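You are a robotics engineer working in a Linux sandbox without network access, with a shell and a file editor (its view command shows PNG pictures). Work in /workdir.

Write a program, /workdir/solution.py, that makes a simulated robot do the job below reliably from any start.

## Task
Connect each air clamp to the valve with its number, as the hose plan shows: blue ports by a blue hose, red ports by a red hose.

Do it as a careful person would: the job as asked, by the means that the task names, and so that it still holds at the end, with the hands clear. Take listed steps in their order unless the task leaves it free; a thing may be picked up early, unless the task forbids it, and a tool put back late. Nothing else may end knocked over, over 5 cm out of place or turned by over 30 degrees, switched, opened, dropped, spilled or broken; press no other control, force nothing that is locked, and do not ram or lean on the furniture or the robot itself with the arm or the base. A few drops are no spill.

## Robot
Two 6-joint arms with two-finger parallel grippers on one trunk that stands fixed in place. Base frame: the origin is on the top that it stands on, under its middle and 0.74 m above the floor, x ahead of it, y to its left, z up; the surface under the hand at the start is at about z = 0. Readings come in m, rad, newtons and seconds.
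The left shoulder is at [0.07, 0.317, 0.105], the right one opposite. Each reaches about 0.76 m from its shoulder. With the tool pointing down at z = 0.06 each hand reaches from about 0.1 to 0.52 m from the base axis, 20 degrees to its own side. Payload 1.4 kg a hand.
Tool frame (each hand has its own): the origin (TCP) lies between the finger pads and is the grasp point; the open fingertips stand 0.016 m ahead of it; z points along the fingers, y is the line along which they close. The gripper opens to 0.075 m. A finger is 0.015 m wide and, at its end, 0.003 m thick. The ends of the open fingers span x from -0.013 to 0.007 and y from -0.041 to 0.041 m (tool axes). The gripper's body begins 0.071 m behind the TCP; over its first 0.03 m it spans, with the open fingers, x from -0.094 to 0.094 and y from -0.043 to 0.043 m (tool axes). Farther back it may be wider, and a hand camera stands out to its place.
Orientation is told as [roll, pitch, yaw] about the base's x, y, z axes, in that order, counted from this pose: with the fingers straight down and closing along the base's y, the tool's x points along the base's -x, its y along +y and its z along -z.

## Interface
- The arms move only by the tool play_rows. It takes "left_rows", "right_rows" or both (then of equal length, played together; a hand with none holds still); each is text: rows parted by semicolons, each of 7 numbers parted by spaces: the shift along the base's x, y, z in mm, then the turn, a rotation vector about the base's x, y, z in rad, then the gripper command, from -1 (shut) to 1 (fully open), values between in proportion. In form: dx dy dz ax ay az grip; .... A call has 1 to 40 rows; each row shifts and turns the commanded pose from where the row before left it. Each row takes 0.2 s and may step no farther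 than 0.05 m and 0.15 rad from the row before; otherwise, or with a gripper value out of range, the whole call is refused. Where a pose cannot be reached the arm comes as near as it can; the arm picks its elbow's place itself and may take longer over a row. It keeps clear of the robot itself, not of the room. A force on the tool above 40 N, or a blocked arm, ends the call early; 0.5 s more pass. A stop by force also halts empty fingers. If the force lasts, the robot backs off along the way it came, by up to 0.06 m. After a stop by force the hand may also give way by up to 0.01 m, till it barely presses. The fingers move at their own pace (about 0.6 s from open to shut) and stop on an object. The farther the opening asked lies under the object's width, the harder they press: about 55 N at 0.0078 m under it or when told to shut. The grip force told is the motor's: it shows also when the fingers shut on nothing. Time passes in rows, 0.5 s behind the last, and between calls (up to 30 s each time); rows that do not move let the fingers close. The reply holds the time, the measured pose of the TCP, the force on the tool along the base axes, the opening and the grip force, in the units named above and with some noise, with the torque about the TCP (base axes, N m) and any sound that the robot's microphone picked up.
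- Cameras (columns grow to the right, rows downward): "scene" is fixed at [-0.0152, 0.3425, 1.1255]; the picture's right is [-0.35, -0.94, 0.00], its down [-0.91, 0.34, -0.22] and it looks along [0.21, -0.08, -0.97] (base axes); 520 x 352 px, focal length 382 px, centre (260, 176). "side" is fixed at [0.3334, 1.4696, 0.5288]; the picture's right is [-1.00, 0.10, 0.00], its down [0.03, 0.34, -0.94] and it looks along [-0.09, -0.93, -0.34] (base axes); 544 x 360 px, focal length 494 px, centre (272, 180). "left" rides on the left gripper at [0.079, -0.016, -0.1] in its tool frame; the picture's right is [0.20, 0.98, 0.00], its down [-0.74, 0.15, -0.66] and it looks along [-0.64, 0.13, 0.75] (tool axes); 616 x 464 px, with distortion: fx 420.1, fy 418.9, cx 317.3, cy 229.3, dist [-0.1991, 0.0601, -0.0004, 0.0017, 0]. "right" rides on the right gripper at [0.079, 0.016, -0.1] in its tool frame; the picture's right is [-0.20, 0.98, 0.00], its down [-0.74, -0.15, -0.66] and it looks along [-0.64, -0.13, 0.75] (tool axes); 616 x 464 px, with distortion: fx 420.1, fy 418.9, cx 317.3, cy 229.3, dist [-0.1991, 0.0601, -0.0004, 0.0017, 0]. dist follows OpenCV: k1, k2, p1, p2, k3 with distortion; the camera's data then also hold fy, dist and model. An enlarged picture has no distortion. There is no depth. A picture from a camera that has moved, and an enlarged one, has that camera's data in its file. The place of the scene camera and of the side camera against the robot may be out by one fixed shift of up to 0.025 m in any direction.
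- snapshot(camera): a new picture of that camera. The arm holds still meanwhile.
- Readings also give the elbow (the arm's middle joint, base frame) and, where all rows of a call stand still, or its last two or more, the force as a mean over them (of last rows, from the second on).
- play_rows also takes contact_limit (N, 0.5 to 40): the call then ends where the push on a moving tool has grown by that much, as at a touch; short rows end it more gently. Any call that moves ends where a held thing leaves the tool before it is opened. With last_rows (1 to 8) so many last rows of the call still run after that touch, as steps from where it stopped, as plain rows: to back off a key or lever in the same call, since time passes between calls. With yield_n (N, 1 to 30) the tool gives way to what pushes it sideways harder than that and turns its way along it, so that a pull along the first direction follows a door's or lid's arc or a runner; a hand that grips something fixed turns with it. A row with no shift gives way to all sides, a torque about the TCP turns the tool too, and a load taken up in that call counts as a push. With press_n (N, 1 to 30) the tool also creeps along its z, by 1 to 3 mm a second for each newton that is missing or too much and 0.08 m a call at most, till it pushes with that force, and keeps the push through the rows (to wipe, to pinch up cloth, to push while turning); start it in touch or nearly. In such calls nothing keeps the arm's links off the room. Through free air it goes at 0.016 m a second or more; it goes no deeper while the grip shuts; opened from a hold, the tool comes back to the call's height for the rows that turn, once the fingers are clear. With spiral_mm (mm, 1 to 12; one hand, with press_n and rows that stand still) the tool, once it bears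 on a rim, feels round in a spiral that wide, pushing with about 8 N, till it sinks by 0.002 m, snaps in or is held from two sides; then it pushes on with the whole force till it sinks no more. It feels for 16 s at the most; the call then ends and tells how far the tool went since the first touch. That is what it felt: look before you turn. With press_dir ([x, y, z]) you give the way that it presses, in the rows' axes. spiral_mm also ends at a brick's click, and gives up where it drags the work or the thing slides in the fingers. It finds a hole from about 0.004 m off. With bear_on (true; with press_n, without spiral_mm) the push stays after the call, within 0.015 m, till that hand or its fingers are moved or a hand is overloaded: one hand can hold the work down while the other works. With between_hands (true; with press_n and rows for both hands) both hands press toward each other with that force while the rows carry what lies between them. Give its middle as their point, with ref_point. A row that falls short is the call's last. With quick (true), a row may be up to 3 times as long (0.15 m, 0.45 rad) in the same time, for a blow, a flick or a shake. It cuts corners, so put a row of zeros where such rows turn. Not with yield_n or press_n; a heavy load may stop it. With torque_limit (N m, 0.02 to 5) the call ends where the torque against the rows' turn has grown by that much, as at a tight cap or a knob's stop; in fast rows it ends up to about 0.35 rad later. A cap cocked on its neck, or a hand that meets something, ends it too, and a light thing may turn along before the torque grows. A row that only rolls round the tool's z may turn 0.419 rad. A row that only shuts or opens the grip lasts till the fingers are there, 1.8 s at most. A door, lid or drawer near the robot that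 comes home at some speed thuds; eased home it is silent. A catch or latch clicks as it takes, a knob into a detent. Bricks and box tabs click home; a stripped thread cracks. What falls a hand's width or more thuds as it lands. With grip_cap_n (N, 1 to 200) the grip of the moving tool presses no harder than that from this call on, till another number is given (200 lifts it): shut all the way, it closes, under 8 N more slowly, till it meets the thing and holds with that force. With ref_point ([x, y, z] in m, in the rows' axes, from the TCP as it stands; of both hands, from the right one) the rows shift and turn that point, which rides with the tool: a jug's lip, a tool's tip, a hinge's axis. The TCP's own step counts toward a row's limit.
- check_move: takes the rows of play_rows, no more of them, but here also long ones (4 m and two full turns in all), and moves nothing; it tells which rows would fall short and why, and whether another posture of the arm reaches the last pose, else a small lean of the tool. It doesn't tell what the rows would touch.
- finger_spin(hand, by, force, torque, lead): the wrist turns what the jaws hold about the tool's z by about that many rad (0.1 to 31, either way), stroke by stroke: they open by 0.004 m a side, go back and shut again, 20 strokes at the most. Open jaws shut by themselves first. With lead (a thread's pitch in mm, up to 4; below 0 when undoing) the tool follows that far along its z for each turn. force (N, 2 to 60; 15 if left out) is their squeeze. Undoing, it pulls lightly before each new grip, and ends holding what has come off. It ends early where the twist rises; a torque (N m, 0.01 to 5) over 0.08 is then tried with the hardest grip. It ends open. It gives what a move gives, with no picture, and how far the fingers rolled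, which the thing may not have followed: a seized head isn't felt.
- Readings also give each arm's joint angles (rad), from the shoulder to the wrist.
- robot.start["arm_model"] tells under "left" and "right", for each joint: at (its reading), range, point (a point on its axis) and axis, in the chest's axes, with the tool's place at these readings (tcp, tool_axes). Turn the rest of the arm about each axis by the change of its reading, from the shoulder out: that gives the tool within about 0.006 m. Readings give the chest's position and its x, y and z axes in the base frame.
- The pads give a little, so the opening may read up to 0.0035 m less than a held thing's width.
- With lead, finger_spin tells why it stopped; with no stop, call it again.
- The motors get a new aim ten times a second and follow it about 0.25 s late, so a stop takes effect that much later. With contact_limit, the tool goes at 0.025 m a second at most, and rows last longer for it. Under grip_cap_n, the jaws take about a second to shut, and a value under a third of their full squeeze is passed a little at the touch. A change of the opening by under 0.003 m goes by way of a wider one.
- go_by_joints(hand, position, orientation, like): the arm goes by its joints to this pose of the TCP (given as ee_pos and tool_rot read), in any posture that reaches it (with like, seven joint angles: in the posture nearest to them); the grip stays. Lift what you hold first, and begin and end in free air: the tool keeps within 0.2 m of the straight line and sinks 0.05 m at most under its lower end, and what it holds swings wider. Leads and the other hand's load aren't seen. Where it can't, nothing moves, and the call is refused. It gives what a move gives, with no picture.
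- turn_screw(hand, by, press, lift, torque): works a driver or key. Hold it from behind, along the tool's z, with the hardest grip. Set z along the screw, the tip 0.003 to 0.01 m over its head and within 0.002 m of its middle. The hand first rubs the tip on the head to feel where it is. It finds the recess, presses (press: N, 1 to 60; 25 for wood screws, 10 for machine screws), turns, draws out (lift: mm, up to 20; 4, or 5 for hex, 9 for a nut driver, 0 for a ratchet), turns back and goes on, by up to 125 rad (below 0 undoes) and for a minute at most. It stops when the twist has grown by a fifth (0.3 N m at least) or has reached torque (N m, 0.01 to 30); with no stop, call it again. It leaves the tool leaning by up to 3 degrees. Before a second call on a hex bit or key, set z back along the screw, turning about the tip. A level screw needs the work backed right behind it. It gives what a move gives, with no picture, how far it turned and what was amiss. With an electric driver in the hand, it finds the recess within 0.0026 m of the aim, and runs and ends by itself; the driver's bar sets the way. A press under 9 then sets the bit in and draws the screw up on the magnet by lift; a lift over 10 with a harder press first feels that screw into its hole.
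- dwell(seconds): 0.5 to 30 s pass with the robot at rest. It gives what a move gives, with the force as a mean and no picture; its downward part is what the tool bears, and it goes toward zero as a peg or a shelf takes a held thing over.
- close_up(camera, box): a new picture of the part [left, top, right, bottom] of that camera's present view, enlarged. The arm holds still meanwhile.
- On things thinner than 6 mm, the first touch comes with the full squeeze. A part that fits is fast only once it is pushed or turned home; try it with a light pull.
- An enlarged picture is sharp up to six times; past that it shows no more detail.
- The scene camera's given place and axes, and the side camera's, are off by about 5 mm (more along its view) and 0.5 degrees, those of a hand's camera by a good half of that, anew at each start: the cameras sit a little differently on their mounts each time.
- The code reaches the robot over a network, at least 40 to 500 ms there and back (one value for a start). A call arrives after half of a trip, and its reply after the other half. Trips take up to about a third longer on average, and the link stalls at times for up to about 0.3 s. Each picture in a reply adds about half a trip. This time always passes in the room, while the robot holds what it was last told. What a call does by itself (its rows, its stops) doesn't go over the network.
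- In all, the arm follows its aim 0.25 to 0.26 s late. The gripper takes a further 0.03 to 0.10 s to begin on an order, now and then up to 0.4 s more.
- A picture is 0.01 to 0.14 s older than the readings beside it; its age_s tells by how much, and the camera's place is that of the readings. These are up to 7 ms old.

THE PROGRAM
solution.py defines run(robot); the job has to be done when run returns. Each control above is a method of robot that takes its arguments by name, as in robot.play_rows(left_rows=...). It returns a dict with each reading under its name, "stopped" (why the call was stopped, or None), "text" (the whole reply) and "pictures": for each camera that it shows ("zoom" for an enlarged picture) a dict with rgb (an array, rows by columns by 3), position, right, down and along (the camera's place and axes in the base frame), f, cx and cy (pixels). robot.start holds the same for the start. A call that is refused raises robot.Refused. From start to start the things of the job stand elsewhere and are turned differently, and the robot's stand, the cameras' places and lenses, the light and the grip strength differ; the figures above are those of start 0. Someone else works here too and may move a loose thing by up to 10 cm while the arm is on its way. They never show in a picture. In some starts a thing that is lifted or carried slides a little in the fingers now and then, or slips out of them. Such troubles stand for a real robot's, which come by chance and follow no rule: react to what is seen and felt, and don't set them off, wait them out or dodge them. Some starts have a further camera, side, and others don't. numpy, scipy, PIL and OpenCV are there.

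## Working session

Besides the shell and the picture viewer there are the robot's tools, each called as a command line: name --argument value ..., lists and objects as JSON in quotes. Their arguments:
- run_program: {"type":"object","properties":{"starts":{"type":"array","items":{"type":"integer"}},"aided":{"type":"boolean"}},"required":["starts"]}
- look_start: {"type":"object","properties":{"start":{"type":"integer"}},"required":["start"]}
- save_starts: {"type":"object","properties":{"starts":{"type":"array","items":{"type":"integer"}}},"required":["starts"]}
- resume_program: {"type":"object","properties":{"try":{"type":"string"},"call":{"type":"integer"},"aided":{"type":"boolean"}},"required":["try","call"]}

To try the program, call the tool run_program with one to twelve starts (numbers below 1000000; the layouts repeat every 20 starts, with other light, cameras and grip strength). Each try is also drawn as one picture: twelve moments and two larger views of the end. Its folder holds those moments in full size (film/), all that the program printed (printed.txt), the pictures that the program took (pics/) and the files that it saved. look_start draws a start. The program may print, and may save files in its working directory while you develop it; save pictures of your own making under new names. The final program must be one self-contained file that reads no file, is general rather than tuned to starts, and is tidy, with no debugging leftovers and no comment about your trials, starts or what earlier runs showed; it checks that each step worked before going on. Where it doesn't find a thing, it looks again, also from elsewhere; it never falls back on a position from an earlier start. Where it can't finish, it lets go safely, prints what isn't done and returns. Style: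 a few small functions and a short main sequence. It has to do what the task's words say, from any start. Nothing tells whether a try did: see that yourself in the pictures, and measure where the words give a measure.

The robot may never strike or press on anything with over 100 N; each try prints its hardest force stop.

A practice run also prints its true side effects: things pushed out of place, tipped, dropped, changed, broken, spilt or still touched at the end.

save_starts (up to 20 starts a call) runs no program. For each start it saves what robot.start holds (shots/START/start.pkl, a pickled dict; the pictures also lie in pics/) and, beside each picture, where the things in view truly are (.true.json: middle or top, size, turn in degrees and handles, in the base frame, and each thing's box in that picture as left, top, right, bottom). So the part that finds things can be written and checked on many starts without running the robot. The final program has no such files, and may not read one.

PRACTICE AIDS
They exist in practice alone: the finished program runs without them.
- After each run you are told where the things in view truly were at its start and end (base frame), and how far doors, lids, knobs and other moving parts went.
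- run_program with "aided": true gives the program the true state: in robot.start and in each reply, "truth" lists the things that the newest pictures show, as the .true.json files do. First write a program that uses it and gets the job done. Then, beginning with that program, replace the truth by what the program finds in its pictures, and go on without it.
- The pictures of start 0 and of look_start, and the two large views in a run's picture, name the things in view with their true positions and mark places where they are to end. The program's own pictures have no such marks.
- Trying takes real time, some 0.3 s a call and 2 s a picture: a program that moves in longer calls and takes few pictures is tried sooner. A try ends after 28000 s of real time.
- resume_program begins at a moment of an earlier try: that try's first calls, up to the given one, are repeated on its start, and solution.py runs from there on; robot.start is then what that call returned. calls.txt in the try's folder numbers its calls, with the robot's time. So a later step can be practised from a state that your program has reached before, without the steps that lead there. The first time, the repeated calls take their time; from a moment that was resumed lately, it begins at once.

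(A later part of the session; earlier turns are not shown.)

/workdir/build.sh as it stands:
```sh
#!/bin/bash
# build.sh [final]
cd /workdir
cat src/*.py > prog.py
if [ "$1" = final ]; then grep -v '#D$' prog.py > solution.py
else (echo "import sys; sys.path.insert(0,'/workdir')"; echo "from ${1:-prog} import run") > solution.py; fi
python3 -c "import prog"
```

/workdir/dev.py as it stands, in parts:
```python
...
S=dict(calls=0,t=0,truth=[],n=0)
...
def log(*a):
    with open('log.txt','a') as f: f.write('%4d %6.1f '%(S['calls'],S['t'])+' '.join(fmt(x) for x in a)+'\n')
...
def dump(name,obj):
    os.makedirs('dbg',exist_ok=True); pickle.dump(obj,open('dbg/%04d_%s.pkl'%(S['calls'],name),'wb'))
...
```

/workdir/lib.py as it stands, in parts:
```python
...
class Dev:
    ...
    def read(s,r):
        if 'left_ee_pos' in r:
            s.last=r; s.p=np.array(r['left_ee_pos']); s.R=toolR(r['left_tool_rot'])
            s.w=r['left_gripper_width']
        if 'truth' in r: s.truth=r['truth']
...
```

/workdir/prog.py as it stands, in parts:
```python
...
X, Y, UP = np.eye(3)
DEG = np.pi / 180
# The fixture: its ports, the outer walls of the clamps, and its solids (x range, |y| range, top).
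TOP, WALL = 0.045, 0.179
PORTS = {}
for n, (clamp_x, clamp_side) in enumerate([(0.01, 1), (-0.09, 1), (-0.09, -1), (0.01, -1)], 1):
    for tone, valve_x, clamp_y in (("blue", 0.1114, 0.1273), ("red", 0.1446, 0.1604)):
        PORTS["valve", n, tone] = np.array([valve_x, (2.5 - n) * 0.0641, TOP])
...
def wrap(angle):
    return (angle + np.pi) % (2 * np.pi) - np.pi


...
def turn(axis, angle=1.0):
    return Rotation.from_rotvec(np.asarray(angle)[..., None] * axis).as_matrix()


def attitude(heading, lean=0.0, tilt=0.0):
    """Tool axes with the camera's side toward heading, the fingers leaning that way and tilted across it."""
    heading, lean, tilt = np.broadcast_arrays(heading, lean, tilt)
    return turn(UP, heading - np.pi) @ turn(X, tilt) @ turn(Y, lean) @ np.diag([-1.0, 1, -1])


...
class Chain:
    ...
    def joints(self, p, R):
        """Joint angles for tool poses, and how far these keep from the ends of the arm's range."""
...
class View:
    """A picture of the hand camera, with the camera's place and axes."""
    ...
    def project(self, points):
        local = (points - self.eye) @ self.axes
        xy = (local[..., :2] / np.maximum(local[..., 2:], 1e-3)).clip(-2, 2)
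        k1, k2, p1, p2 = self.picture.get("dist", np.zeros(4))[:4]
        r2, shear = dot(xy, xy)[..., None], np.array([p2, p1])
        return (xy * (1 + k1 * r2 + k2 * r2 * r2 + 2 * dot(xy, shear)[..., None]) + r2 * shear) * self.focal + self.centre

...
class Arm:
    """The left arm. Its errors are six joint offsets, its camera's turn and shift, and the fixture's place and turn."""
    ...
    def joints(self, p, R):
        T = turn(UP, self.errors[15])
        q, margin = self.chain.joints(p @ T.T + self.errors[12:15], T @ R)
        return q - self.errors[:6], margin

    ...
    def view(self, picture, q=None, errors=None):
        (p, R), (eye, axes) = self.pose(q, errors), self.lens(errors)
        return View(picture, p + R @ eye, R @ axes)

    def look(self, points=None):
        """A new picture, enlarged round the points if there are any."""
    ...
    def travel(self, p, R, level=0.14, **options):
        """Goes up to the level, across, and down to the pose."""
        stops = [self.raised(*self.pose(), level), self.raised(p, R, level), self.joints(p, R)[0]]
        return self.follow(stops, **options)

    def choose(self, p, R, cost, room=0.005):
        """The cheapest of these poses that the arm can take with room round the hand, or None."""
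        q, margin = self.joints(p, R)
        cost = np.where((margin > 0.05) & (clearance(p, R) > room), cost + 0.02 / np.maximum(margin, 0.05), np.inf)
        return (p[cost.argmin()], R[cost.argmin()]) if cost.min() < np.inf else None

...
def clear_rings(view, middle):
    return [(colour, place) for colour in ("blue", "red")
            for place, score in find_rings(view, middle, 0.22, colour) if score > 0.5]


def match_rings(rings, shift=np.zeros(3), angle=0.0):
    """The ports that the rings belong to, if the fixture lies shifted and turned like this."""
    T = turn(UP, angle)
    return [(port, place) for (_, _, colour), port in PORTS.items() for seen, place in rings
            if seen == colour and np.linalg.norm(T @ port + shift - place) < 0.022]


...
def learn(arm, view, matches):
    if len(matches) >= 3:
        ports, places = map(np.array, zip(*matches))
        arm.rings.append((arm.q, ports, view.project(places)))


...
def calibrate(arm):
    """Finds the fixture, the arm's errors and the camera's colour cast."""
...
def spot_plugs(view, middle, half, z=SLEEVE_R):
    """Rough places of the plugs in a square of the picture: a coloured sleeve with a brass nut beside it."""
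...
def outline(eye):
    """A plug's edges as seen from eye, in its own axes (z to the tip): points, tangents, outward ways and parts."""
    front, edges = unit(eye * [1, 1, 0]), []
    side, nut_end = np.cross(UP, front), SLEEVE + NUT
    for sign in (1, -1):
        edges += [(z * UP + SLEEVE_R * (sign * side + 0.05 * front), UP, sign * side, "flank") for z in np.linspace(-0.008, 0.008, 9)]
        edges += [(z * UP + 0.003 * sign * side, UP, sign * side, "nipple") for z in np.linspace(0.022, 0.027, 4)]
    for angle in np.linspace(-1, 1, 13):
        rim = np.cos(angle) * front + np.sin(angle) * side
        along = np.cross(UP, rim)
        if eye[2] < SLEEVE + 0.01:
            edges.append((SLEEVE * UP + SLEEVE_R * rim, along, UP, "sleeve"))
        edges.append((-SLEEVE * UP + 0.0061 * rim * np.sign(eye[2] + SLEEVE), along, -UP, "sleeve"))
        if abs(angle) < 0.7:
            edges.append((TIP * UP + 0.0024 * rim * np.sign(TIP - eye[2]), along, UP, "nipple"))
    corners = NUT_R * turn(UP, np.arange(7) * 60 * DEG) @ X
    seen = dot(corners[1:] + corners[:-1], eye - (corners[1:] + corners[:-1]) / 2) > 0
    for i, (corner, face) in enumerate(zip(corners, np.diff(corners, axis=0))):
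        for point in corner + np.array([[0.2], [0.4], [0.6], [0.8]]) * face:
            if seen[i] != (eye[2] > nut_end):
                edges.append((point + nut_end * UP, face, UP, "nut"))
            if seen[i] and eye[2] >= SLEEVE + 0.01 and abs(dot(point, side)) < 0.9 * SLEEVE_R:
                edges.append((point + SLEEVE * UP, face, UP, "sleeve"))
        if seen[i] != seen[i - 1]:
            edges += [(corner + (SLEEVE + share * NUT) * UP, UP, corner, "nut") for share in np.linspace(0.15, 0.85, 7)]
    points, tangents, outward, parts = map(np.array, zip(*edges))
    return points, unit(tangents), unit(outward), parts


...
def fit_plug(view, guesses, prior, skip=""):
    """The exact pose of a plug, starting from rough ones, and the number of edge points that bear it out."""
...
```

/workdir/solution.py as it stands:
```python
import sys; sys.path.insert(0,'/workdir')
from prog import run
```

View /workdir/start0/pics/000_scene.png

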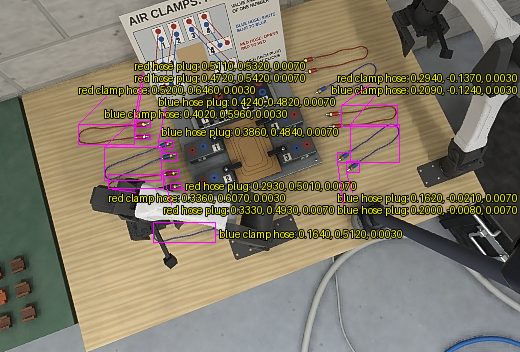

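```bash
cd /workdir && ls runs/015_start0 runs/015_start0/dbg | head -120 && cat mont.py && cat shots/0/pics/000_scene.true.json | head -c 5000
```

```text
runs/015_start0:
calls.txt
dbg
film
film.png
log.txt
pics
printed.txt
solution.py

runs/015_start0/dbg:
0020_fit.jpg
0020_lying.pkl
0025_fit.jpg
0025_held.pkl
0030_side.jpg
0031_fit.jpg
0031_held.pkl
0033_port.jpg
0033_port.pkl
0042_sideW.jpg
0043_sceneW.jpg
0051_fit.jpg
0051_lying.pkl
0056_fit.jpg
0056_held.pkl
0061_side.jpg
0062_fit.jpg
0062_held.pkl
0064_port.jpg
0064_port.pkl
0078_sideW.jpg
0079_sceneW.jpg
0087_fit.jpg
0087_lying.pkl
0092_fit.jpg
0092_held.pkl
0097_side.jpg
0098_fit.jpg
0098_held.pkl
0100_port.jpg
0100_port.pkl
0109_sideW.jpg
0110_sceneW.jpg
import sys,cv2,numpy as np
def mont(files,cols,scale=1.0,out='tmp/m.png',label=True):
    ims=[]
    for f in files:
        im=cv2.imread(f) if isinstance(f,str) else f
        if im is None: continue
        im=cv2.resize(im,None,fx=scale,fy=scale,interpolation=cv2.INTER_CUBIC if scale>1 else cv2.INTER_AREA)
        if label and isinstance(f,str): cv2.putText(im,f[-28:],(3,14),0,0.45,(0,255,255),1)
        ims.append(im)
    h=max(i.shape[0] for i in ims); w=max(i.shape[1] for i in ims)
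    rows=(len(ims)+cols-1)//cols
    M=np.zeros((rows*h,cols*w,3),np.uint8)
    for k,i in enumerate(ims):
        M[k//cols*h:k//cols*h+i.shape[0],k%cols*w:k%cols*w+i.shape[1]]=i
    cv2.imwrite(out,M)
if __name__=='__main__':
    mont(sys.argv[4:],int(sys.argv[2]),float(sys.argv[3]),sys.argv[1])
{"time_s": 0.0, "things": [{"name": "blue clamp hose", "centre": [0.164, 0.512, 0.003], "corners": [[0.171, 0.419, 0.007], [0.188, 0.587, 0.002], [0.161, 0.594, 0.002], [0.132, 0.425, 0.007]], "top_z": 0.007, "box": [153, 222, 215, 242]}, {"name": "blue hose plug", "centre": [0.128, 0.403, 0.007], "size": [0.015, 0.013, 0.047], "yaw": 172.0, "tilt": 90, "foot_top_z": [-0.003, 0.017]}, {"name": "blue hose plug", "centre": [0.168, 0.398, 0.007], "size": [0.015, 0.013, 0.047], "yaw": 172.0, "tilt": 90, "foot_top_z": [-0.003, 0.017]}, {"name": "red clamp hose", "centre": [0.336, 0.607, 0.003], "corners": [[0.337, 0.514, 0.007], [0.366, 0.677, 0.002], [0.339, 0.687, 0.002], [0.298, 0.522, 0.007]], "top_z": 0.007, "box": [108, 174, 163, 188]}, {"name": "red hose plug", "centre": [0.293, 0.501, 0.007], "size": [0.015, 0.013, 0.047], "yaw": 165.0, "tilt": 90, "foot_top_z": [-0.003, 0.017], "box": [170, 183, 181, 189]}, {"name": "red hose plug", "centre": [0.333, 0.493, 0.007], "size": [0.015, 0.013, 0.047], "yaw": 169.0, "tilt": 90, "foot_top_z": [-0.003, 0.017], "box": [163, 170, 179, 176]}, {"name": "blue clamp hose", "centre": [0.402, 0.596, 0.003], "corners": [[0.387, 0.506, 0.007], [0.423, 0.504, 0.007], [0.41, 0.676, 0.002], [0.381, 0.673, 0.002]], "top_z": 0.007, "box": [104, 147, 161, 180]}, {"name": "blue hose plug", "centre": [0.386, 0.484, 0.007], "size": [0.015, 0.013, 0.047], "yaw": 178.0, "tilt": 90, "foot_top_z": [-0.003, 0.017], "box": [161, 153, 177, 160]}, {"name": "blue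 hose plug", "centre": [0.424, 0.482, 0.007], "size": [0.015, 0.013, 0.047], "yaw": -177.0, "tilt": 90, "foot_top_z": [-0.003, 0.017], "box": [158, 141, 173, 148]}, {"name": "red clamp hose", "centre": [0.52, 0.646, 0.003], "corners": [[0.516, 0.553, 0.007], [0.553, 0.714, 0.002], [0.527, 0.725, 0.002], [0.478, 0.563, 0.007]], "top_z": 0.007, "box": [78, 124, 134, 144]}, {"name": "red hose plug", "centre": [0.472, 0.542, 0.007], "size": [0.015, 0.013, 0.047], "yaw": 165.0, "tilt": 90, "foot_top_z": [-0.003, 0.017], "box": [134, 134, 150, 139]}, {"name": "red hose plug", "centre": [0.511, 0.532, 0.007], "size": [0.015, 0.013, 0.047], "yaw": 165.0, "tilt": 90, "foot_top_z": [-0.003, 0.017], "box": [134, 121, 150, 127]}, {"name": "blue clamp hose", "centre": [0.209, -0.124, 0.003], "corners": [[0.214, -0.2, 0.002], [0.245, -0.191, 0.002], [0.206, -0.028, 0.007], [0.168, -0.042, 0.007]], "top_z": 0.007, "box": [350, 124, 399, 162]}, {"name": "blue hose plug", "centre": [0.162, -0.021, 0.007], "size": [0.015, 0.013, 0.047], "yaw": 16.0, "tilt": 90, "foot_top_z": [-0.003, 0.017], "box": [346, 161, 359, 172]}, {"name": "blue hose plug", "centre": [0.2, -0.008, 0.007], "size": [0.015, 0.013, 0.047], "yaw": 15.0, "tilt": 90, "foot_top_z": [-0.003, 0.017], "box": [337, 152, 350, 162]}, {"name": "red clamp hose", "centre": [0.294, -0.137, 0.003], "corners": [[0.293, -0.219, 0.002], [0.332, -0.052, 0.007], [0.293, -0.043, 0.007], [0.266, -0.211, 0.002]], "top_z": 0.007, "box": [341, 105, 397, 126]}]}
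```

```bash
cd /workdir && python3 mont.py tmp/m.png 3 0.8 runs/015_start0/dbg/0020_fit.jpg runs/015_start0/dbg/0025_fit.jpg runs/015_start0/dbg/0030_side.jpg runs/015_start0/dbg/0033_port.jpg runs/015_start0/dbg/0110_sideW.jpg runs/015_start0/dbg/0109_sideW.jpg runs/015_start0/dbg/0110_sceneW.jpg; cut -c1-220 runs/015_start0/log.txt | head -70
```

```text
   1    3.1    . 12 p [150.6 277.7 190.8] h164 b-30 F [-0.2, 0.3, 0.5] w74.9 g0   
   2    3.1 errors [ 0.   -0.91 -0.35 -0.86  1.04 -0.61 -0.04 -0.03  0.02] [  0.4  -0.    0.6 362.4 254.1   1.1   8.2] rms 0.13 [14]
   3    8.4    . 17 p [-56.  122.9 168.1] h270 b20 F [-1.1, -0.8, -0.8] w74.9 g0   
   4    8.4 errors [ 0.   -0.3  -0.87 -0.99  1.1  -0.55 -0.02  0.03  0.01] [  1.9   0.4   1.1 363.6 254.9   1.9   9.6] rms 0.14 [14, 6]
   5   12.6    . 10 p [-67.9  36.3 142.4] h225 b-19 F [0.3, -0.4, 0.7] w74.9 g0   
   6   12.6 errors [ 0.    0.17 -0.95 -0.84  0.44 -0.92 -0.45 -0.4   0.02] [  3.3   0.3   1.1 362.3 252.5   1.2   2.8] rms 0.27 [14, 6, 7]
   7   16.3    . 8 p [ 19.8  -9.9 141.4] h181 b-20 F [-0.9, 0.0, -1.5] w74.9 g0   
   8   16.3 errors [-0.    0.34 -0.51 -1.26  0.77 -1.54  0.05 -0.54  0.03] [  5.7   0.5   1.6 361.7 251.6  -2.1  -8.7] rms 0.54 [14, 6, 7, 8]
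   9   20.1    . 8 p [-77.4 -53.9 141.7] h135 b-20 F [1.6, -0.2, 0.3] w74.9 g0   
  10   20.1 errors [ 0.   -0.16  0.76 -1.96  0.93 -1.4   0.19 -0.77  0.03] [  6.4   0.4  -0.4 359.6 251.5  -3.5  -4.8] rms 0.68 [14, 6, 7, 8, 8]
  11   24.0    . 9 p [-42.1 -80.6 160.6] h90 b0 F [-0.2, 1.1, -0.3] w74.9 g0   
  12   24.0 errors [-0.   -0.4   0.98 -2.14  0.77 -1.55 -0.04 -0.43 -0.25] [  4.1  -0.6   0.1 360.3 251.2  -3.8  -1.9] rms 1.01 [14, 6, 7, 8, 8, 7]
  12   24.0 gain [1.03 1.   1.  ] [40.2 39.2 36.1]
  13   28.9    . 12 p [-169.1  222.7  200.9] h105 b30 F [0.2, 0.2, 0.4] w74.9 g0   
  15   31.2    . 6 p [-20.2 226.4 198.9] h90 b30 F [-1.7, -0.6, -1.6] w74.9 g0   
  17   33.5    . 6 p [119.3 198.2 191.8] h75 b40 F [-2.9, 0.5, -0.4] w74.9 g0   
  18   33.5 survey [('red', [-20.0, 252.0], -87), ('blue', [69.0, 242.0], -87), ('blue', [31.0, 245.0], -92), ('red', [-61.0, 261.0], -106), ('red', [120.0, 304.0], -100), ('red', [159.0, 295.0], -97)]
  18   33.5 ===== clamp 2 red
  19   40.4    . 28 p [-59.6 268.1  59.5] h254 b20 F [-0.8, -0.3, 0.6] w40.0 g0   
  20   40.4 lying [-63.5 256.4  15.7] [-0.26 -0.96 -0.09] 63.89 TRUE [0.293, 0.501, 0.007] yaw 165.0 tilt 90 | true-sleeve [-4.34 -6.72 -4.91] axis [-0.26 -0.96 -0.09]
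  21   42.1    . 2 p [-60.9 265.6  32.6] h255 b20 F [0.5, 0.4, 0.5] w25.3 g0   
  22   43.6    . 1 p [-61.4 264.7  20.3] h255 b20 F [-2.4, -0.9, -0.6] w25.3 g0 {'contact_limit': 6} stopped in row 1 (left hand): the force on the tool changed by as much as was asked; the commanded pose now lies on the
  22   43.6 touch [ 0.57 -0.55  3.82]
  23   45.1    . 1 p [-61.  265.7  20.9] h255 b20 F [-1.2, -0.9, 0.1] w14.1 g22 {'grip_cap_n': 25}  
  24   46.4    . 3 p [-61.3 265.8  59.2] h255 b20 F [-0.1, 0.2, -1.7] w14.1 g22   
  25   46.4 held [ 9.13 -0.22  8.08] phi 65.35 out 0.37 support 41.43 TRUE [0.293, 0.5, 0.045] yaw 166.0 tilt 91 | true-sleeve [-3.8  -6.09 -5.97] axis [-0.26 -0.96 -0.08]
  26   49.1    . 8 p [-91.3 215.3  71.7] h270 b-20 F [-1.3, -0.9, 0.8] w14.1 g22   
  27   50.4    . 1 p [-91.5 215.7  71.2] h270 b-20 F [0.1, -1.3, 0.5] w14.6 g17 {'grip_cap_n': 15}  
  28   52.9    . 9 p [-88.6 197.1  72.4] h271 b-27 F [-0.7, 9.3, 1.8] w14.6 g17   
  28   52.9 pivot [-88.6 200.   61.7]
  29   54.2    . 3 p [-89.6 214.7  68.2] h270 b-21 F [-1.2, -0.6, -1.1] w14.0 g55 {'grip_cap_n': 200}  
  31   54.2 held [ 6.6  0.2 11.2] phi 62.96 out 0.29 support 36.70 TRUE [0.267, 0.459, 0.048] yaw 132.0 tilt 48 | true-sleeve [-3.94 -4.88 -3.61] axis [-0.   -0.67 -0.74]
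  32   58.3    . 11 p [-92.8 152.9  97.5] h240 b-62 F [-0.1, -0.5, 0.4] w14.0 g55   
  33   58.3 ring ('clamp', 2, 'red') [[-4.2, -4.5, 0.0, np.float32(0.89)]]
  34   59.4    . 1 p [-97.7 149.6  89.1] h239 b-63 F [0.3, 0.1, 0.1] w14.0 g55   
  35   60.3    . 1 p [-97.6 149.4  86.6] h240 b-63 F [-0.7, -0.2, 1.5] w14.0 g55   
  35   60.3 above [-0.16 -0.28  2.12]
  36   60.3 above TRUE [0.263, 0.407, 0.069] yaw 90.0 tilt 6 | true-sleeve [-3.3   0.01 -2.84] axis [-0.01  0.01 -1.  ]
  37   64.2    . 2 p [-97.7 153.2  69.2] h242 b-66 F [0.7, 0.1, 3.8] w14.0 g55 {'press_n': 30, 'spiral_mm': 5, 'press_dir': [-0.011467797769672475, -0.016345319244046672, -0.999800640204398]} stopped in row 2 (left hand)
  37   64.2 pressed [ -0.2   3.5 -15.2]
  37   64.2 pushed [ -0.2   3.5 -15.2]
  38   65.1    . 1 p [-97.2 152.2  72.5] h242 b-66 F [7.5, 9.7, -11.0] w14.0 g55   stops so far: 1, the hardest at 43 N
  39   67.0    . 1 p [-97.5 152.6  72. ] h242 b-66 F [1.1, 0.4, 0.0] w26.2 g0   stops so far: 1, the hardest at 43 N
  40   67.0 in TRUE [0.265, 0.411, 0.055] yaw 92.0 tilt 2 | true-sleeve [-1.7   0.32 -2.65] axis [ 0.04  0.04 -1.  ]
  41   68.7    . 3 p [-117.5  119.9   89.5] h241 b-65 F [-0.3, 1.8, -1.1] w26.2 g0   stops so far: 1, the hardest at 43 N
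  44   74.7    . 24 p [-188.4  263.   201.6] h15 b29 F [0.6, -0.5, 0.4] w74.7 g0   stops so far: 1, the hardest at 43 N
  46   77.3    . 8 p [-36.6 231.7 198.4] h330 b29 F [-1.0, -1.5, -0.6] w74.7 g0   stops so far: 1, the hardest at 43 N
  48   79.7    . 6 p [106.4 240.  197.8] h314 b29 F [-1.6, -1.5, -2.1] w74.7 g0   stops so far: 1, the hardest at 43 N
  49   79.7 survey [('blue', [71.0, 241.0], -88), ('blue', [33.0, 244.0], -93), ('red', [-8.0, 224.0], -30), ('red', [160.0, 294.0], -94), ('red', [121.0, 304.0], -104)]
  49   79.7 ===== valve 2 red
  50   82.5    . 8 p [-13.5 228.7  59.2] h330 b20 F [-0.3, 1.0, 1.5] w39.4 g0   stops so far: 1, the hardest at 43 N
  51   82.5 lying [ -7.8 222.4  16.9] [ 0.85 -0.53  0.01] 55.00 TRUE [0.351, 0.468, 0.007] yaw -122.0 tilt 90 | true-sleeve [-2.   -5.59 -6.12] axis [ 0.85 -0.53  0.01]
  52   84.1    . 2 p [-14.9 226.4  30.1] h328 b20 F [0.4, 0.3, 0.2] w24.6 g0   stops so far: 1, the hardest at 43 N
  53   85.6    . 1 p [-15.2 224.4  20.3] h328 b20 F [-0.7, -0.1, -0.3] w24.6 g0 {'contact_limit': 6} stopped in row 1 (left hand): the force on the tool changed by as much as was asked; the commanded pose now lies on the
  53   85.6 touch [ 1.18 -1.79  3.79]
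  54   87.4    . 1 p [-14.3 226.   20.3] h328 b20 F [-0.4, -0.9, -0.4] w14.8 g21 {'grip_cap_n': 25}  stops so far: 1, the hardest at 43 N
  55   88.7    . 3 p [-16.1 225.4  59.6] h328 b20 F [-0.6, 0.1, -1.3] w14.8 g22   stops so far: 1, the hardest at 43 N
  56   88.7 held [ 5.26 -0.56  7.48] phi 71.09 out -0.58 support 36.36 TRUE [0.35, 0.467, 0.046] yaw -121.0 tilt 90 | true-sleeve [-1.32 -6.14 -4.53] axis [ 0.86 -0.52  0.02]
  57   92.6    . 13 p [-92.1 214.   67.2] h270 b-20 F [-0.9, -0.3, 1.3] w14.8 g21   stops so far: 1, the hardest at 43 N
  58   93.9    . 1 p [-91.6 213.5  66.3] h270 b-20 F [-0.2, 0.0, -0.7] w14.8 g17 {'grip_cap_n': 15}  stops so far: 1, the hardest at 43 N
  59   96.4    . 9 p [-89.5 195.6  67.7] h270 b-26 F [0.6, 6.9, 1.3] w14.8 g16   stops so far: 1, the hardest at 43 N
  59   96.4 pivot [-89.5 198.4  57. ]
  60   97.7    . 3 p [-92.3 214.7  63.3] h270 b-21 F [-0.7, 0.6, 0.1] w13.9 g54 {'grip_cap_n': 200}  stops so far: 1, the hardest at 43 N
  62   97.7 held [ 4.43 -0.21  8.55] phi 67.20 out -0.07 support 32.88 TRUE [0.265, 0.461, 0.046] yaw 179.0 tilt 48 | true-sleeve [-3.6  -3.92 -3.98] axis [-0.   -0.73 -0.69]
  63  103.1    . 16 p [136.5  33.5  96.3] h180 b-67 F [-0.8, -0.6, 1.4] w13.9 g55   stops so far: 1, the hardest at 43 N
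  64  103.1 ring ('valve', 2, 'red') [[8.3, 4.4, 0.0, np.float32(0.49)], [3.3, 3.5, 0.0, np.float32(0.38)]]
  65  104.2    . 1 p [146.4  37.6  84.3] h180 b-67 F [-0.7, -0.5, 1.4] w13.9 g55   stops so far: 1, the hardest at 43 N
  66  105.1    . 1 p [148.   36.   82.7] h180 b-67 F [-1.8, 0.2, 0.6] w13.9 g55   stops so far: 1, the hardest at 43 N
  66  105.1 above [ 1.24 -0.61  1.77]
  67  105.1 above TRUE [0.516, 0.284, 0.068] yaw 87.0 tilt 2 | true-sleeve [ 1.44 -2.69 -3.49] axis [ 0. -0. -1.][ WARN:0@0.064] global loadsave.cpp:275 findDecoder imread_('runs/015_start0/dbg/0110_sideW.jpg'): can't open/read file: check file path/integrity
```

View /workdir/tmp/m.png

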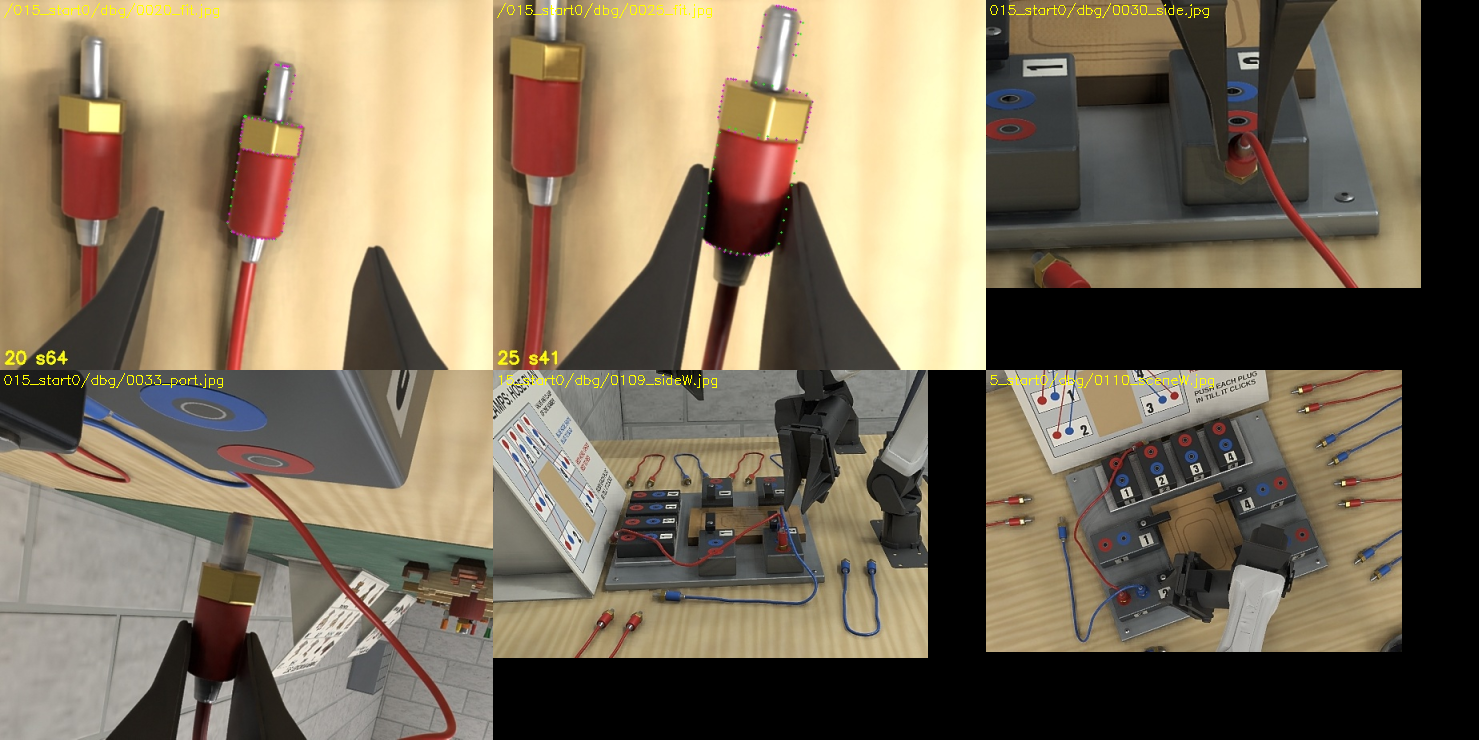

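```bash
cd /workdir && ls runs/015_start0/pics | head -30; ls runs/014_start8/pics | head -30; cat runs/015_start0/pics/$(ls runs/015_start0/pics | grep json | sed -n 6p); head -c 1500 runs/015_start0/printed.txt; cat t5.py; cat t1.py
```

```text
000_left.json
000_left.png
000_right.json
000_right.png
000_scene.json
000_scene.png
000_side.json
000_side.png
002_left.json
002_left.png
005_left.json
005_left.png
007_left.json
007_left.png
010_left.json
010_left.png
012_left.json
012_left.png
015_left.json
015_left.png
017_left.json
017_left.png
020_left.json
020_left.png
022_left.json
022_left.png
025_zoom.json
025_zoom.png
031_zoom.json
031_zoom.png
000_left.json
000_left.png
000_right.json
000_right.png
000_scene.json
000_scene.png
000_side.json
000_side.png
002_left.json
002_left.png
005_left.json
005_left.png
007_left.json
007_left.png
010_left.json
010_left.png
012_left.json
012_left.png
015_left.json
015_left.png
018_left.json
018_left.png
020_left.json
020_left.png
022_left.json
022_left.png
025_left.json
025_left.png
027_left.json
027_left.png
{"position": [0.2948, 0.3385, 0.2897], "right": [-0.9657, -0.2151, -0.1456], "down": [-0.2488, 0.927, 0.2804], "along": [0.0746, 0.307, -0.9488], "f": 420.1, "cx": 317.3, "cy": 229.3, "fy": 418.9, "dist": [-0.1991, 0.0601, -0.0004, 0.0017, 0], "model": "radial", "age_s": 0.024}Traceback (most recent call last):
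  File "<frozen runpy>", line 203, in _run_module_as_main
  File "<frozen runpy>", line 88, in _run_code
  File "/workdir/prog.py", line 620, in run
    held = pick(arm, mine[0])
  File "/workdir/prog.py", line 533, in pick
    p, R = grasp_pose(arm, plug)
    ^^^^
TypeError: cannot unpack non-iterable NoneType object
from prog import *
import pickle,glob,dev
from mont import mont
ims=[]
for f,zt in (('runs/015_start0/dbg/0020_lying.pkl',3.8),('runs/015_start0/dbg/0087_lying.pkl',3.8),('runs/015_start8/dbg/0020_lying.pkl',4.5)):
    p,eye,axes,g,truth,e=pickle.load(open(f,'rb')); v=View(p,eye,axes); print({k:p[k] for k in('f','cx','cy')},p['rgb'].shape,eye,e[14])
    dev.S['offline']=1
    pl,s=fit_plug(v,[g],lambda c,a:np.r_[(c-g.centre)/0.01,a[2]/0.01])
    c=v.along_ray(pl.centre,0.0068+zt/1000); a=unit(pl.axis*[1,1,0])
    rgb,_=v.patch(c+0.005*a,0.03,0.0001,np.cross(UP,a),-a); im=rgb.clip(0,255).astype(np.uint8)[:,:,::-1].copy()
    for t in range(0,601,50): im[t,::4]=0; im[::4,t]=0
    ims.append(im)
mont(ims,3,1,'tmp/a.png')
from cal import *
from mont import mont
np.set_printoptions(suppress=True,linewidth=170,precision=2)
ims=[];T=[]
for s in range(20):
    st=pickle.load(open(f'shots/{s}/start.pkl','rb')); p=st['pictures']['left']; C=Cal(st)
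    p=dict(p,position=C.camp,right=C.camR[:,0],down=C.camR[:,1],along=C.camR[:,2])
    us=[];A=np.array([[0.005,sg*(0.0375+0.0015),0.016] for sg in(-1,1)])
    for a in A:
        res=0.0001; v=unit(np.cross([0,1,0],C.camp-a)); v*=-np.sign(v[2]); o=a-0.012*(v+[0,1,0])
        im=rectify(p,o,[0,1,0],v,240,240,res); g=im.max(2).astype(float)
        m=g<(np.percentile(g,5)+np.percentile(g,80))/2
        lab=ndi.label(m)[0]; m=lab==np.bincount(lab[-1][lab[-1]>0]).argmax()
        top=np.argmax(m.sum(1)>=12); col=np.nonzero(m[top+10])[0].mean()
        X=o+res*(col*np.array([0,1,0])+top*v); us.append(project(p,X)); im=im[:,:,::-1].copy(); cv2.circle(im,(int(col),int(top)),3,(0,0,255),-1); ims.append(im)
    r=least_squares(lambda t:(project(p,A-t/1000)-us).ravel(),np.zeros(3))
    print(s,r.x,C.camR.T@r.x,r.fun,st['left_gripper_width']); T.append(np.r_[r.x,C.camR.T@r.x])
print(np.mean(T,0),np.std(T,0))
mont(ims,10,0.7,'tmp/a.png')
```

```bash
cd /workdir && sed -i 's/^SLEEVE, SLEEVE_R, NUT, NUT_R, TIP = .*/SLEEVE, SLEEVE_R, NUT, NUT_R, TIP = 0.01, 0.0066, 0.007, 0.0075, 0.03/' src/a_core.py && sed -i 's/np.linspace(0.022, 0.027, 4)/np.linspace(0.022, 0.028, 4)/' src/c_plugs.py && ./build.sh && cat > ba2.py <<'EOF'
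from prog import *
import pickle,glob,json,dev,re
from PIL import Image
dev.S['offline']=1; dev.log=lambda *a:None
keys=list(PORTS)
data=[]
for run,s in (('014_start8',8),('015_start0',0),('015_start8',8)):
    st=pickle.load(open(f'shots/{s}/start.pkl','rb'))
    class Rb: start=st
    arm=Arm(Rb)
    line=[l for l in open(f'runs/{run}/log.txt') if ' errors ' in l][-1]
    a,b=re.findall(r'\[([^\]]*)\]',line)[:2]
    arm.errors=np.r_[np.radians([float(x) for x in a.split()]),np.array([float(x) for x in b.split()])/1000]
    truth={}
    for f in glob.glob(f'shots/{s}/pics/*.true.json'):
        for t in json.load(open(f))['things']:
            if 'plug' in t['name']: truth[tuple(t['centre'])]=t
    T=np.array(list(truth)); e=arm.errors; K=turn(UP,e[15])
    files=sorted(glob.glob(f'runs/{run}/pics/*_left.png'))[1:(13 if run[:3]=='014' else 10)]
    views=[]
    for f in files:
        j=json.load(open(f[:-3]+'json')); j['rgb']=np.array(Image.open(f).convert('RGB')).astype(np.float32)
        A=np.stack([j[k] for k in('right','down','along')],1); R=A@arm.mount[1].T; R=Rotation.from_matrix(R).as_matrix(); p=j['position']-R@arm.mount[0]
        v=arm.view(j,arm.chain.joints(p,R)[0])
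        rings=[(next(i for i,k in enumerate(keys) if PORTS[k] is port),v.project(pl)) for port,pl in match_rings(clear_rings(v,TOP*UP))]
        pls=[]
        for g in spot_plugs(v,np.zeros(3),0.42,0.011):
            px=v.project(g.centre)
            if not(40<px[0]<576 and 40<px[1]<420): continue
            pl,sup=fit_plug(v,[g],lambda c,a:np.r_[(c-g.centre)/[0.01,0.01,0.002],a[2]/0.02])
            w=K@(pl.centre+0.0065*pl.axis)+e[12:15]; d=np.linalg.norm((T-w)[:,:2],axis=1)
            if d.min()<0.015 and sup>35: pls.append((T[d.argmin()],v.project(pl.centre+0.0065*pl.axis),K@pl.axis))
        print(run,f[-12:],len(rings),len(pls))
        views.append((dict(j,rgb=None),K@v.eye+e[12:15],K@v.axes,rings,pls))
    data.append((e,views))
pickle.dump(data,open('tmp/ba2.pkl','wb'))
EOF
time python3 ba2.py
```

```text
014_start8 002_left.png 11 4
014_start8 005_left.png 6 3
014_start8 007_left.png 7 6
014_start8 010_left.png 7 1
014_start8 012_left.png 9 0
014_start8 015_left.png 7 0
014_start8 018_left.png 2 2
014_start8 020_left.png 3 2
014_start8 022_left.png 3 0
014_start8 025_left.png 7 0
014_start8 027_left.png 10 0
014_start8 029_left.png 4 5
015_start0 002_left.png 12 3
015_start0 005_left.png 6 4
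015_start0 007_left.png 7 5
015_start0 010_left.png 8 0
015_start0 012_left.png 8 0
015_start0 015_left.png 7 0
015_start0 017_left.png 2 4
015_start0 020_left.png 2 7
015_start0 022_left.png 2 5
015_start8 002_left.png 15 4
015_start8 005_left.png 6 3
015_start8 007_left.png 7 7
015_start8 010_left.png 7 1
015_start8 012_left.png 9 0
015_start8 015_left.png 7 0
015_start8 018_left.png 2 2
015_start8 020_left.png 3 6
015_start8 022_left.png 5 5
real	1m59.704s
user	1m43.164s
sys	0m17.092s
```

```bash
cd /workdir && cat > ba3.py <<'EOF'
from prog import *
import pickle
data=pickle.load(open('tmp/ba2.pkl','rb')); keys=list(PORTS)
V=[(i,v) for i,(e,vs) in enumerate(data) for v in vs]
def lay(g):
    vb,vr,pitch,c1,c2,cb,cr,z,zv=g
    P=[]
    for kind,n,col in keys:
        if kind=='valve': P.append([vb if col=='blue' else vr,(2.5-n)*pitch,zv])
        else: P.append([c1 if n in(1,4) else c2,(1 if n<3 else -1)*(cb if col=='blue' else cr),z])
    return np.array(P)
g0=np.array([.1114,.1446,.0641,.01,-.09,.1273,.1604,.045,.045])
def res(x):
    P=lay(g0+x[:9]); off=x[9]; out=[[x[3]*1e4]]
    for k,(i,(pic,eye,axes,rings,pls)) in enumerate(V):
        f=x[10+3*i:13+3*i]; e=data[i][0]; c=x[19+6*k:25+6*k]
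        v=View(pic,eye+c[:3],turn(c[3:])@axes)
        W=P@turn(UP,e[15]+f[2]).T+np.r_[e[12:14]+f[:2],0]
        out.append((v.project(W[[r[0] for r in rings]])-[r[1] for r in rings]).ravel()/0.2)
        if pls: out.append((v.project(np.array([[p[0][0],p[0][1],0.0066]+off*p[2] for p in pls]))-[p[1] for p in pls]).ravel()/0.5)
        out.append(c/0.03)
    return np.concatenate(out)
r=least_squares(res,np.zeros(19+6*len(V)),loss='soft_l1',x_scale=0.01,max_nfev=30)
cov=np.linalg.inv(r.jac.T@r.jac)
print((g0+r.x[:9])*1000,'\n',np.sqrt(np.diag(cov))[:10]*1000,r.x[9]*1000,np.std(r.fun))
print(r.x[10:19]*1000); print((r.x[19:].reshape(-1,6)*1000).round(1))
EOF
time python3 ba3.py
```

```text
[110.79 143.68  63.73  10.   -89.74 126.39 159.32  43.96  43.72] 
 [0.19 0.22 0.09 0.1  0.16 0.17 0.2  0.19 0.21 0.35] 0.6502117074170737 1.0129215813418184
[ 0.17 -1.24 -8.03 -5.48 -1.04  1.66  0.41 -1.64 -7.76]
[[ -0.9   0.5   0.9  -0.2  -4.   -6.3]
 [  2.6   1.3   0.8  -9.7   3.1  -8. ]
 [  2.2  -0.3   2.7  -1.9   6.8  -6.3]
 [  2.8  -0.8   2.2   1.5   9.4  -5. ]
 [  2.1  -1.5   3.3  11.2   8.9  -5.1]
 [  0.2  -4.3   2.5  15.7   3.9  -6.6]
 [  0.2   4.    0.8   3.4  -1.9  -9.4]
 [ -5.9  -2.3  -0.1  16.6 -12.1  -1.2]
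 [ -2.    0.8   0.8  -2.1   5.5  -1.5]
 [ -2.3  -1.9  -1.5   4.9   0.3  -7.1]
 [  1.4  -4.5  -0.4   8.   10.1  -3.1]
 [  2.6  -4.   -2.   -5.2   7.7  -5. ]
 [ -7.   -2.7   2.   -0.9  -5.9   3.9]
 [ -4.7  -0.3   1.6  -7.4   6.3   1.7]
 [ -4.5  -0.7   3.9  -4.8   6.9   1.6]
 [ -3.5  -2.6   3.4   5.3   9.1   7.8]
 [ -3.4  -3.3   4.7  13.2   7.5   5. ]
 [ -5.6  -6.    3.8  16.    0.1   5.4]
 [ -4.8  -5.2   1.8   0.9   0.1   2.6]
 [ -5.5  -6.1   1.4   0.5  -0.6   2.6]
 [ -7.6  -7.2  -0.1   4.1  -5.7   3.3]
 [ -1.3  -0.    1.8  -0.   -6.3  -5.9]
 [  2.9   0.3   1.9  -6.9   3.1  -8.7]
 [  2.6  -1.1   3.7  -0.4   6.1  -3.6]
 [  2.7  -1.5   2.9   2.5   7.   -4.3]
 [  2.3  -1.6   4.1   9.1   6.7  -6.9]
 [  1.2  -3.6   3.5  11.7   5.3  -6.4]
 [  1.9  -3.9   1.5  -7.   -3.6  -0.5]
 [  1.4  -0.3   0.1 -17.1  -1.3  -7.3]
 [  3.4  -1.9  -1.2 -13.    8.3  -8.4]]
real	0m41.580s
user	0m44.901s
sys	0m0.235s
```

```bash
cd /workdir && cat > t6.py <<'EOF'
from prog import *
import pickle
def run(robot):
    arm=Arm(robot); calibrate(arm); rng=np.random.default_rng(1); rec=[]
    for i in range(34):
        for _ in range(200):
            key=list(PORTS)[rng.integers(16)]; h=rng.uniform(80,280)*DEG; b=rng.choice([-25,-20,-10,0,15,20])*DEG; t=rng.choice([0,0,0,-15,15])*DEG
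            R=attitude(h,b,t); p=PORTS[key]*[1,1,0]+[rng.uniform(-.03,.03),rng.uniform(-.04,.04),rng.uniform(0.12,0.17)]
            if arm.choose(p[None],R[None],np.zeros(1),0.04) and abs(wrap(h-dev.S.get('h',h)))<100*DEG: break
        dev.S['h']=h
        arm.travel(p,R); v=arm.look()
        m=match_rings(clear_rings(v,TOP*UP)); learn(arm,v,m)
    pickle.dump(dict(rings=arm.rings,tips=arm.tips,errors=arm.errors,start=robot.start),open('cal.pkl','wb'))
EOF
python3 - <<'EOF'
import re
s=open('/workdir/src/a_core.py').read()
s=s.replace('TOP, WALL = 0.045, 0.179','TOP, WALL = 0.044, 0.178').replace('("blue", 0.1114, 0.1273), ("red", 0.1446, 0.1604)','("blue", 0.1108, 0.1264), ("red", 0.1437, 0.1593)').replace('0.0641','0.0637').replace('(-0.09, 1), (-0.09, -1)','(-0.0897, 1), (-0.0897, -1)')
open('/workdir/src/a_core.py','w').write(s)
EOF
./build.sh t6
```

```text
(no output)
```

run_program --starts '[1,3,5,12]'

```text
start 1: the program ran to its end; ended at 167 s after 86 calls; force stops 0; side effects: none; picture: runs/016_start1/film.png
truly, at the start (base frame, m): blue clamp hose middle [0.193, 0.622, 0.003]; blue hose plug middle [0.148, 0.516, 0.007], turned 167.0 degrees; blue hose plug middle [0.187, 0.507, 0.007], turned 167.0 degrees; red clamp hose middle [0.38, 0.618, 0.004]; red hose plug middle [0.303, 0.532, 0.007], turned 153.0 degrees; red hose plug middle [0.34, 0.51, 0.007], turned 147.0 degrees; blue clamp hose middle [0.392, 0.64, 0.005]; blue hose plug middle [0.393, 0.524, 0.007], turned -171.0 degrees; blue hose plug middle [0.432, 0.534, 0.007], turned -168.0 degrees; red clamp hose middle [0.51, 0.636, 0.003]; red hose plug middle [0.487, 0.524, 0.007], turned 178.0 degrees; red hose plug middle [0.527, 0.523, 0.007],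 turned 178.0 degrees; blue clamp hose middle [0.182, 0.022, 0.003]; blue hose plug middle [0.097, 0.099, 0.007], turned 38.0 degrees; blue hose plug middle [0.129, 0.123, 0.007], turned 38.0 degrees; red clamp hose middle [0.336, -0.107, 0.003]
truly, at the end (base frame, m): blue clamp hose middle [0.193, 0.622, 0.003]; red clamp hose middle [0.38, 0.618, 0.004]; red hose plug middle [0.303, 0.532, 0.007], turned 153.0 degrees; red hose plug middle [0.34, 0.51, 0.007], turned 147.0 degrees; blue clamp hose middle [0.392, 0.64, 0.005]; blue hose plug middle [0.393, 0.524, 0.007], turned -171.0 degrees; blue hose plug middle [0.432, 0.534, 0.007], turned -168.0 degrees; red clamp hose middle [0.51, 0.636, 0.003]; red hose plug middle [0.487, 0.524, 0.007], turned 178.0 degrees; red hose plug middle [0.527, 0.523, 0.007], turned 178.0 degrees; blue clamp hose middle [0.182, 0.022, 0.003]; blue hose plug middle [0.097, 0.099, 0.007], turned 38.0 degrees; blue hose plug middle [0.129, 0.123, 0.007], turned 38.0 degrees; red clamp hose middle [0.336, -0.107, 0.003]; red hose plug middle [0.288, -0.003, 0.007], turned 15.0 degrees; red hose plug middle [0.327, 0.007, 0.007], turned 15.0 degrees

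start 3: the program ran to its end; ended at 183 s after 86 calls; force stops 0; side effects: none; picture: runs/016_start3/film.png
truly, at the start (base frame, m): blue clamp hose middle [0.116, 0.59, 0.003]; blue hose plug middle [0.161, 0.484, 0.007], turned -147.0 degrees; blue hose plug middle [0.195, 0.506, 0.007], turned -147.0 degrees; red clamp hose middle [0.298, 0.653, 0.003]; red hose plug middle [0.272, 0.541, 0.007], turned 177.0 degrees; red hose plug middle [0.312, 0.539, 0.007], turned 177.0 degrees; blue clamp hose middle [0.385, 0.615, 0.003]; blue hose plug middle [0.394, 0.5, 0.007], turned -165.0 degrees; blue hose plug middle [0.433, 0.511, 0.007], turned -165.0 degrees; red clamp hose middle [0.55, 0.615, 0.003]; red hose plug middle [0.531, 0.502, 0.007], turned -179.0 degrees; red hose plug middle [0.571, 0.502, 0.007], turned -179.0 degrees; blue clamp hose middle [0.199, -0.129, 0.003]; blue hose plug middle [0.165, -0.02, 0.007], turned 7.0 degrees; blue hose plug middle [0.205, -0.015, 0.007], turned 7.0 degrees; red clamp hose middle [0.307, -0.141, 0.003]
truly, at the end (base frame, m): blue clamp hose middle [0.116, 0.59, 0.003]; blue hose plug middle [0.161, 0.484, 0.007], turned -147.0 degrees; blue hose plug middle [0.195, 0.506, 0.007], turned -147.0 degrees; red clamp hose middle [0.298, 0.653, 0.003]; red hose plug middle [0.272, 0.541, 0.007], turned 177.0 degrees; red hose plug middle [0.312, 0.539, 0.007], turned 177.0 degrees; blue clamp hose middle [0.385, 0.615, 0.003]; blue hose plug middle [0.394, 0.5, 0.007], turned -165.0 degrees; blue hose plug middle [0.433, 0.511, 0.007], turned -165.0 degrees; red clamp hose middle [0.55, 0.615, 0.003]; red hose plug middle [0.531, 0.502, 0.007], turned -179.0 degrees; red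 hose plug middle [0.571, 0.502, 0.007], turned -179.0 degrees; blue clamp hose middle [0.199, -0.129, 0.003]; blue hose plug middle [0.165, -0.02, 0.007], turned 7.0 degrees; blue hose plug middle [0.205, -0.015, 0.007], turned 7.0 degrees; red clamp hose middle [0.307, -0.141, 0.003]

start 5: the program ran to its end; ended at 163 s after 80 calls; force stops 0; side effects: none; picture: runs/016_start5/film.png
truly, at the start (base frame, m): blue clamp hose middle [0.11, 0.578, 0.003]; blue hose plug middle [0.154, 0.472, 0.007], turned -168.0 degrees; red clamp hose middle [0.332, 0.653, 0.003]; red hose plug middle [0.301, 0.543, 0.007], turned 172.0 degrees; red hose plug middle [0.332, 0.539, 0.007], turned 172.0 degrees; blue clamp hose middle [0.396, 0.613, 0.003]; blue hose plug middle [0.394, 0.499, 0.007], turned -175.0 degrees; blue hose plug middle [0.434, 0.505, 0.007], turned -167.0 degrees; red clamp hose middle [0.573, 0.618, 0.003]; red hose plug middle [0.518, 0.517, 0.007], turned 161.0 degrees; red hose plug middle [0.556, 0.504, 0.007], turned 161.0 degrees; blue clamp hose middle [0.168, -0.036, 0.003]; blue hose plug middle [0.11, 0.063, 0.007], turned 20.0 degrees; blue hose plug middle [0.148, 0.076, 0.007], turned 20.0 degrees; red clamp hose middle [0.261, -0.103, 0.003]; red hose plug middle [0.265, 0.012, 0.007], turned -12.0 degrees
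truly, at the end (base frame, m): blue clamp hose middle [0.11, 0.578, 0.003]; blue hose plug middle [0.115, 0.464, 0.007], turned -168.0 degrees; blue hose plug middle [0.154, 0.472, 0.007], turned -168.0 degrees; red clamp hose middle [0.332, 0.653, 0.003]; red hose plug middle [0.301, 0.543, 0.007], turned 172.0 degrees; red hose plug middle [0.332, 0.539, 0.007], turned 172.0 degrees; blue clamp hose middle [0.396, 0.613, 0.003]; blue hose plug middle [0.394, 0.499, 0.007], turned -175.0 degrees; blue hose plug middle [0.434, 0.505, 0.007], turned -167.0 degrees; red clamp hose middle [0.573, 0.618, 0.003]; red hose plug middle [0.518, 0.517, 0.007], turned 161.0 degrees; red hose plug middle [0.556, 0.504, 0.007], turned 161.0 degrees; blue clamp hose middle [0.168, -0.036, 0.003]; blue hose plug middle [0.11, 0.063, 0.007], turned 20.0 degrees; blue hose plug middle [0.148, 0.076, 0.007], turned 20.0 degrees; red clamp hose middle [0.261, -0.103, 0.003]

start 12: the program ran to its end; ended at 180 s after 80 calls; force stops 0; side effects: none; picture: runs/016_start12/film.png
truly, at the start (base frame, m): blue clamp hose middle [0.159, 0.475, 0.003]; blue hose plug middle [0.153, 0.361, 0.007], turned 167.0 degrees; red clamp hose middle [0.299, 0.642, 0.003]; red hose plug middle [0.28, 0.529, 0.007], turned -180.0 degrees; red hose plug middle [0.32, 0.529, 0.007], turned -180.0 degrees; blue clamp hose middle [0.443, 0.626, 0.003]; blue hose plug middle [0.384, 0.526, 0.007], turned 160.0 degrees; blue hose plug middle [0.422, 0.514, 0.007], turned 162.0 degrees; red clamp hose middle [0.46, 0.655, 0.005]; red hose plug middle [0.486, 0.538, 0.007], turned -160.0 degrees; red hose plug middle [0.527, 0.568, 0.007], turned -159.0 degrees; blue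 clamp hose middle [0.26, -0.112, 0.003]; blue hose plug middle [0.183, -0.026, 0.007], turned 33.0 degrees; blue hose plug middle [0.218, -0.008, 0.007], turned 29.0 degrees; red clamp hose middle [0.325, -0.132, 0.005]; red hose plug middle [0.298, -0.021, 0.007], turned 7.0 degrees
truly, at the end (base frame, m): blue clamp hose middle [0.159, 0.475, 0.003]; blue hose plug middle [0.114, 0.37, 0.007], turned 167.0 degrees; blue hose plug middle [0.153, 0.361, 0.007], turned 167.0 degrees; red clamp hose middle [0.299, 0.642, 0.003]; red hose plug middle [0.28, 0.529, 0.007], turned -180.0 degrees; red hose plug middle [0.32, 0.529, 0.007], turned -180.0 degrees; blue clamp hose middle [0.443, 0.626, 0.003]; blue hose plug middle [0.384, 0.526, 0.007], turned 160.0 degrees; blue hose plug middle [0.422, 0.514, 0.007], turned 162.0 degrees; red clamp hose middle [0.46, 0.655, 0.005]; red hose plug middle [0.486, 0.538, 0.007], turned -160.0 degrees; red hose plug middle [0.527, 0.568, 0.007], turned -159.0 degrees; blue clamp hose middle [0.26, -0.112, 0.003]; blue hose plug middle [0.183, -0.026, 0.007], turned 33.0 degrees; blue hose plug middle [0.218, -0.008, 0.007], turned 29.0 degrees; red clamp hose middle [0.325, -0.132, 0.005]
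```

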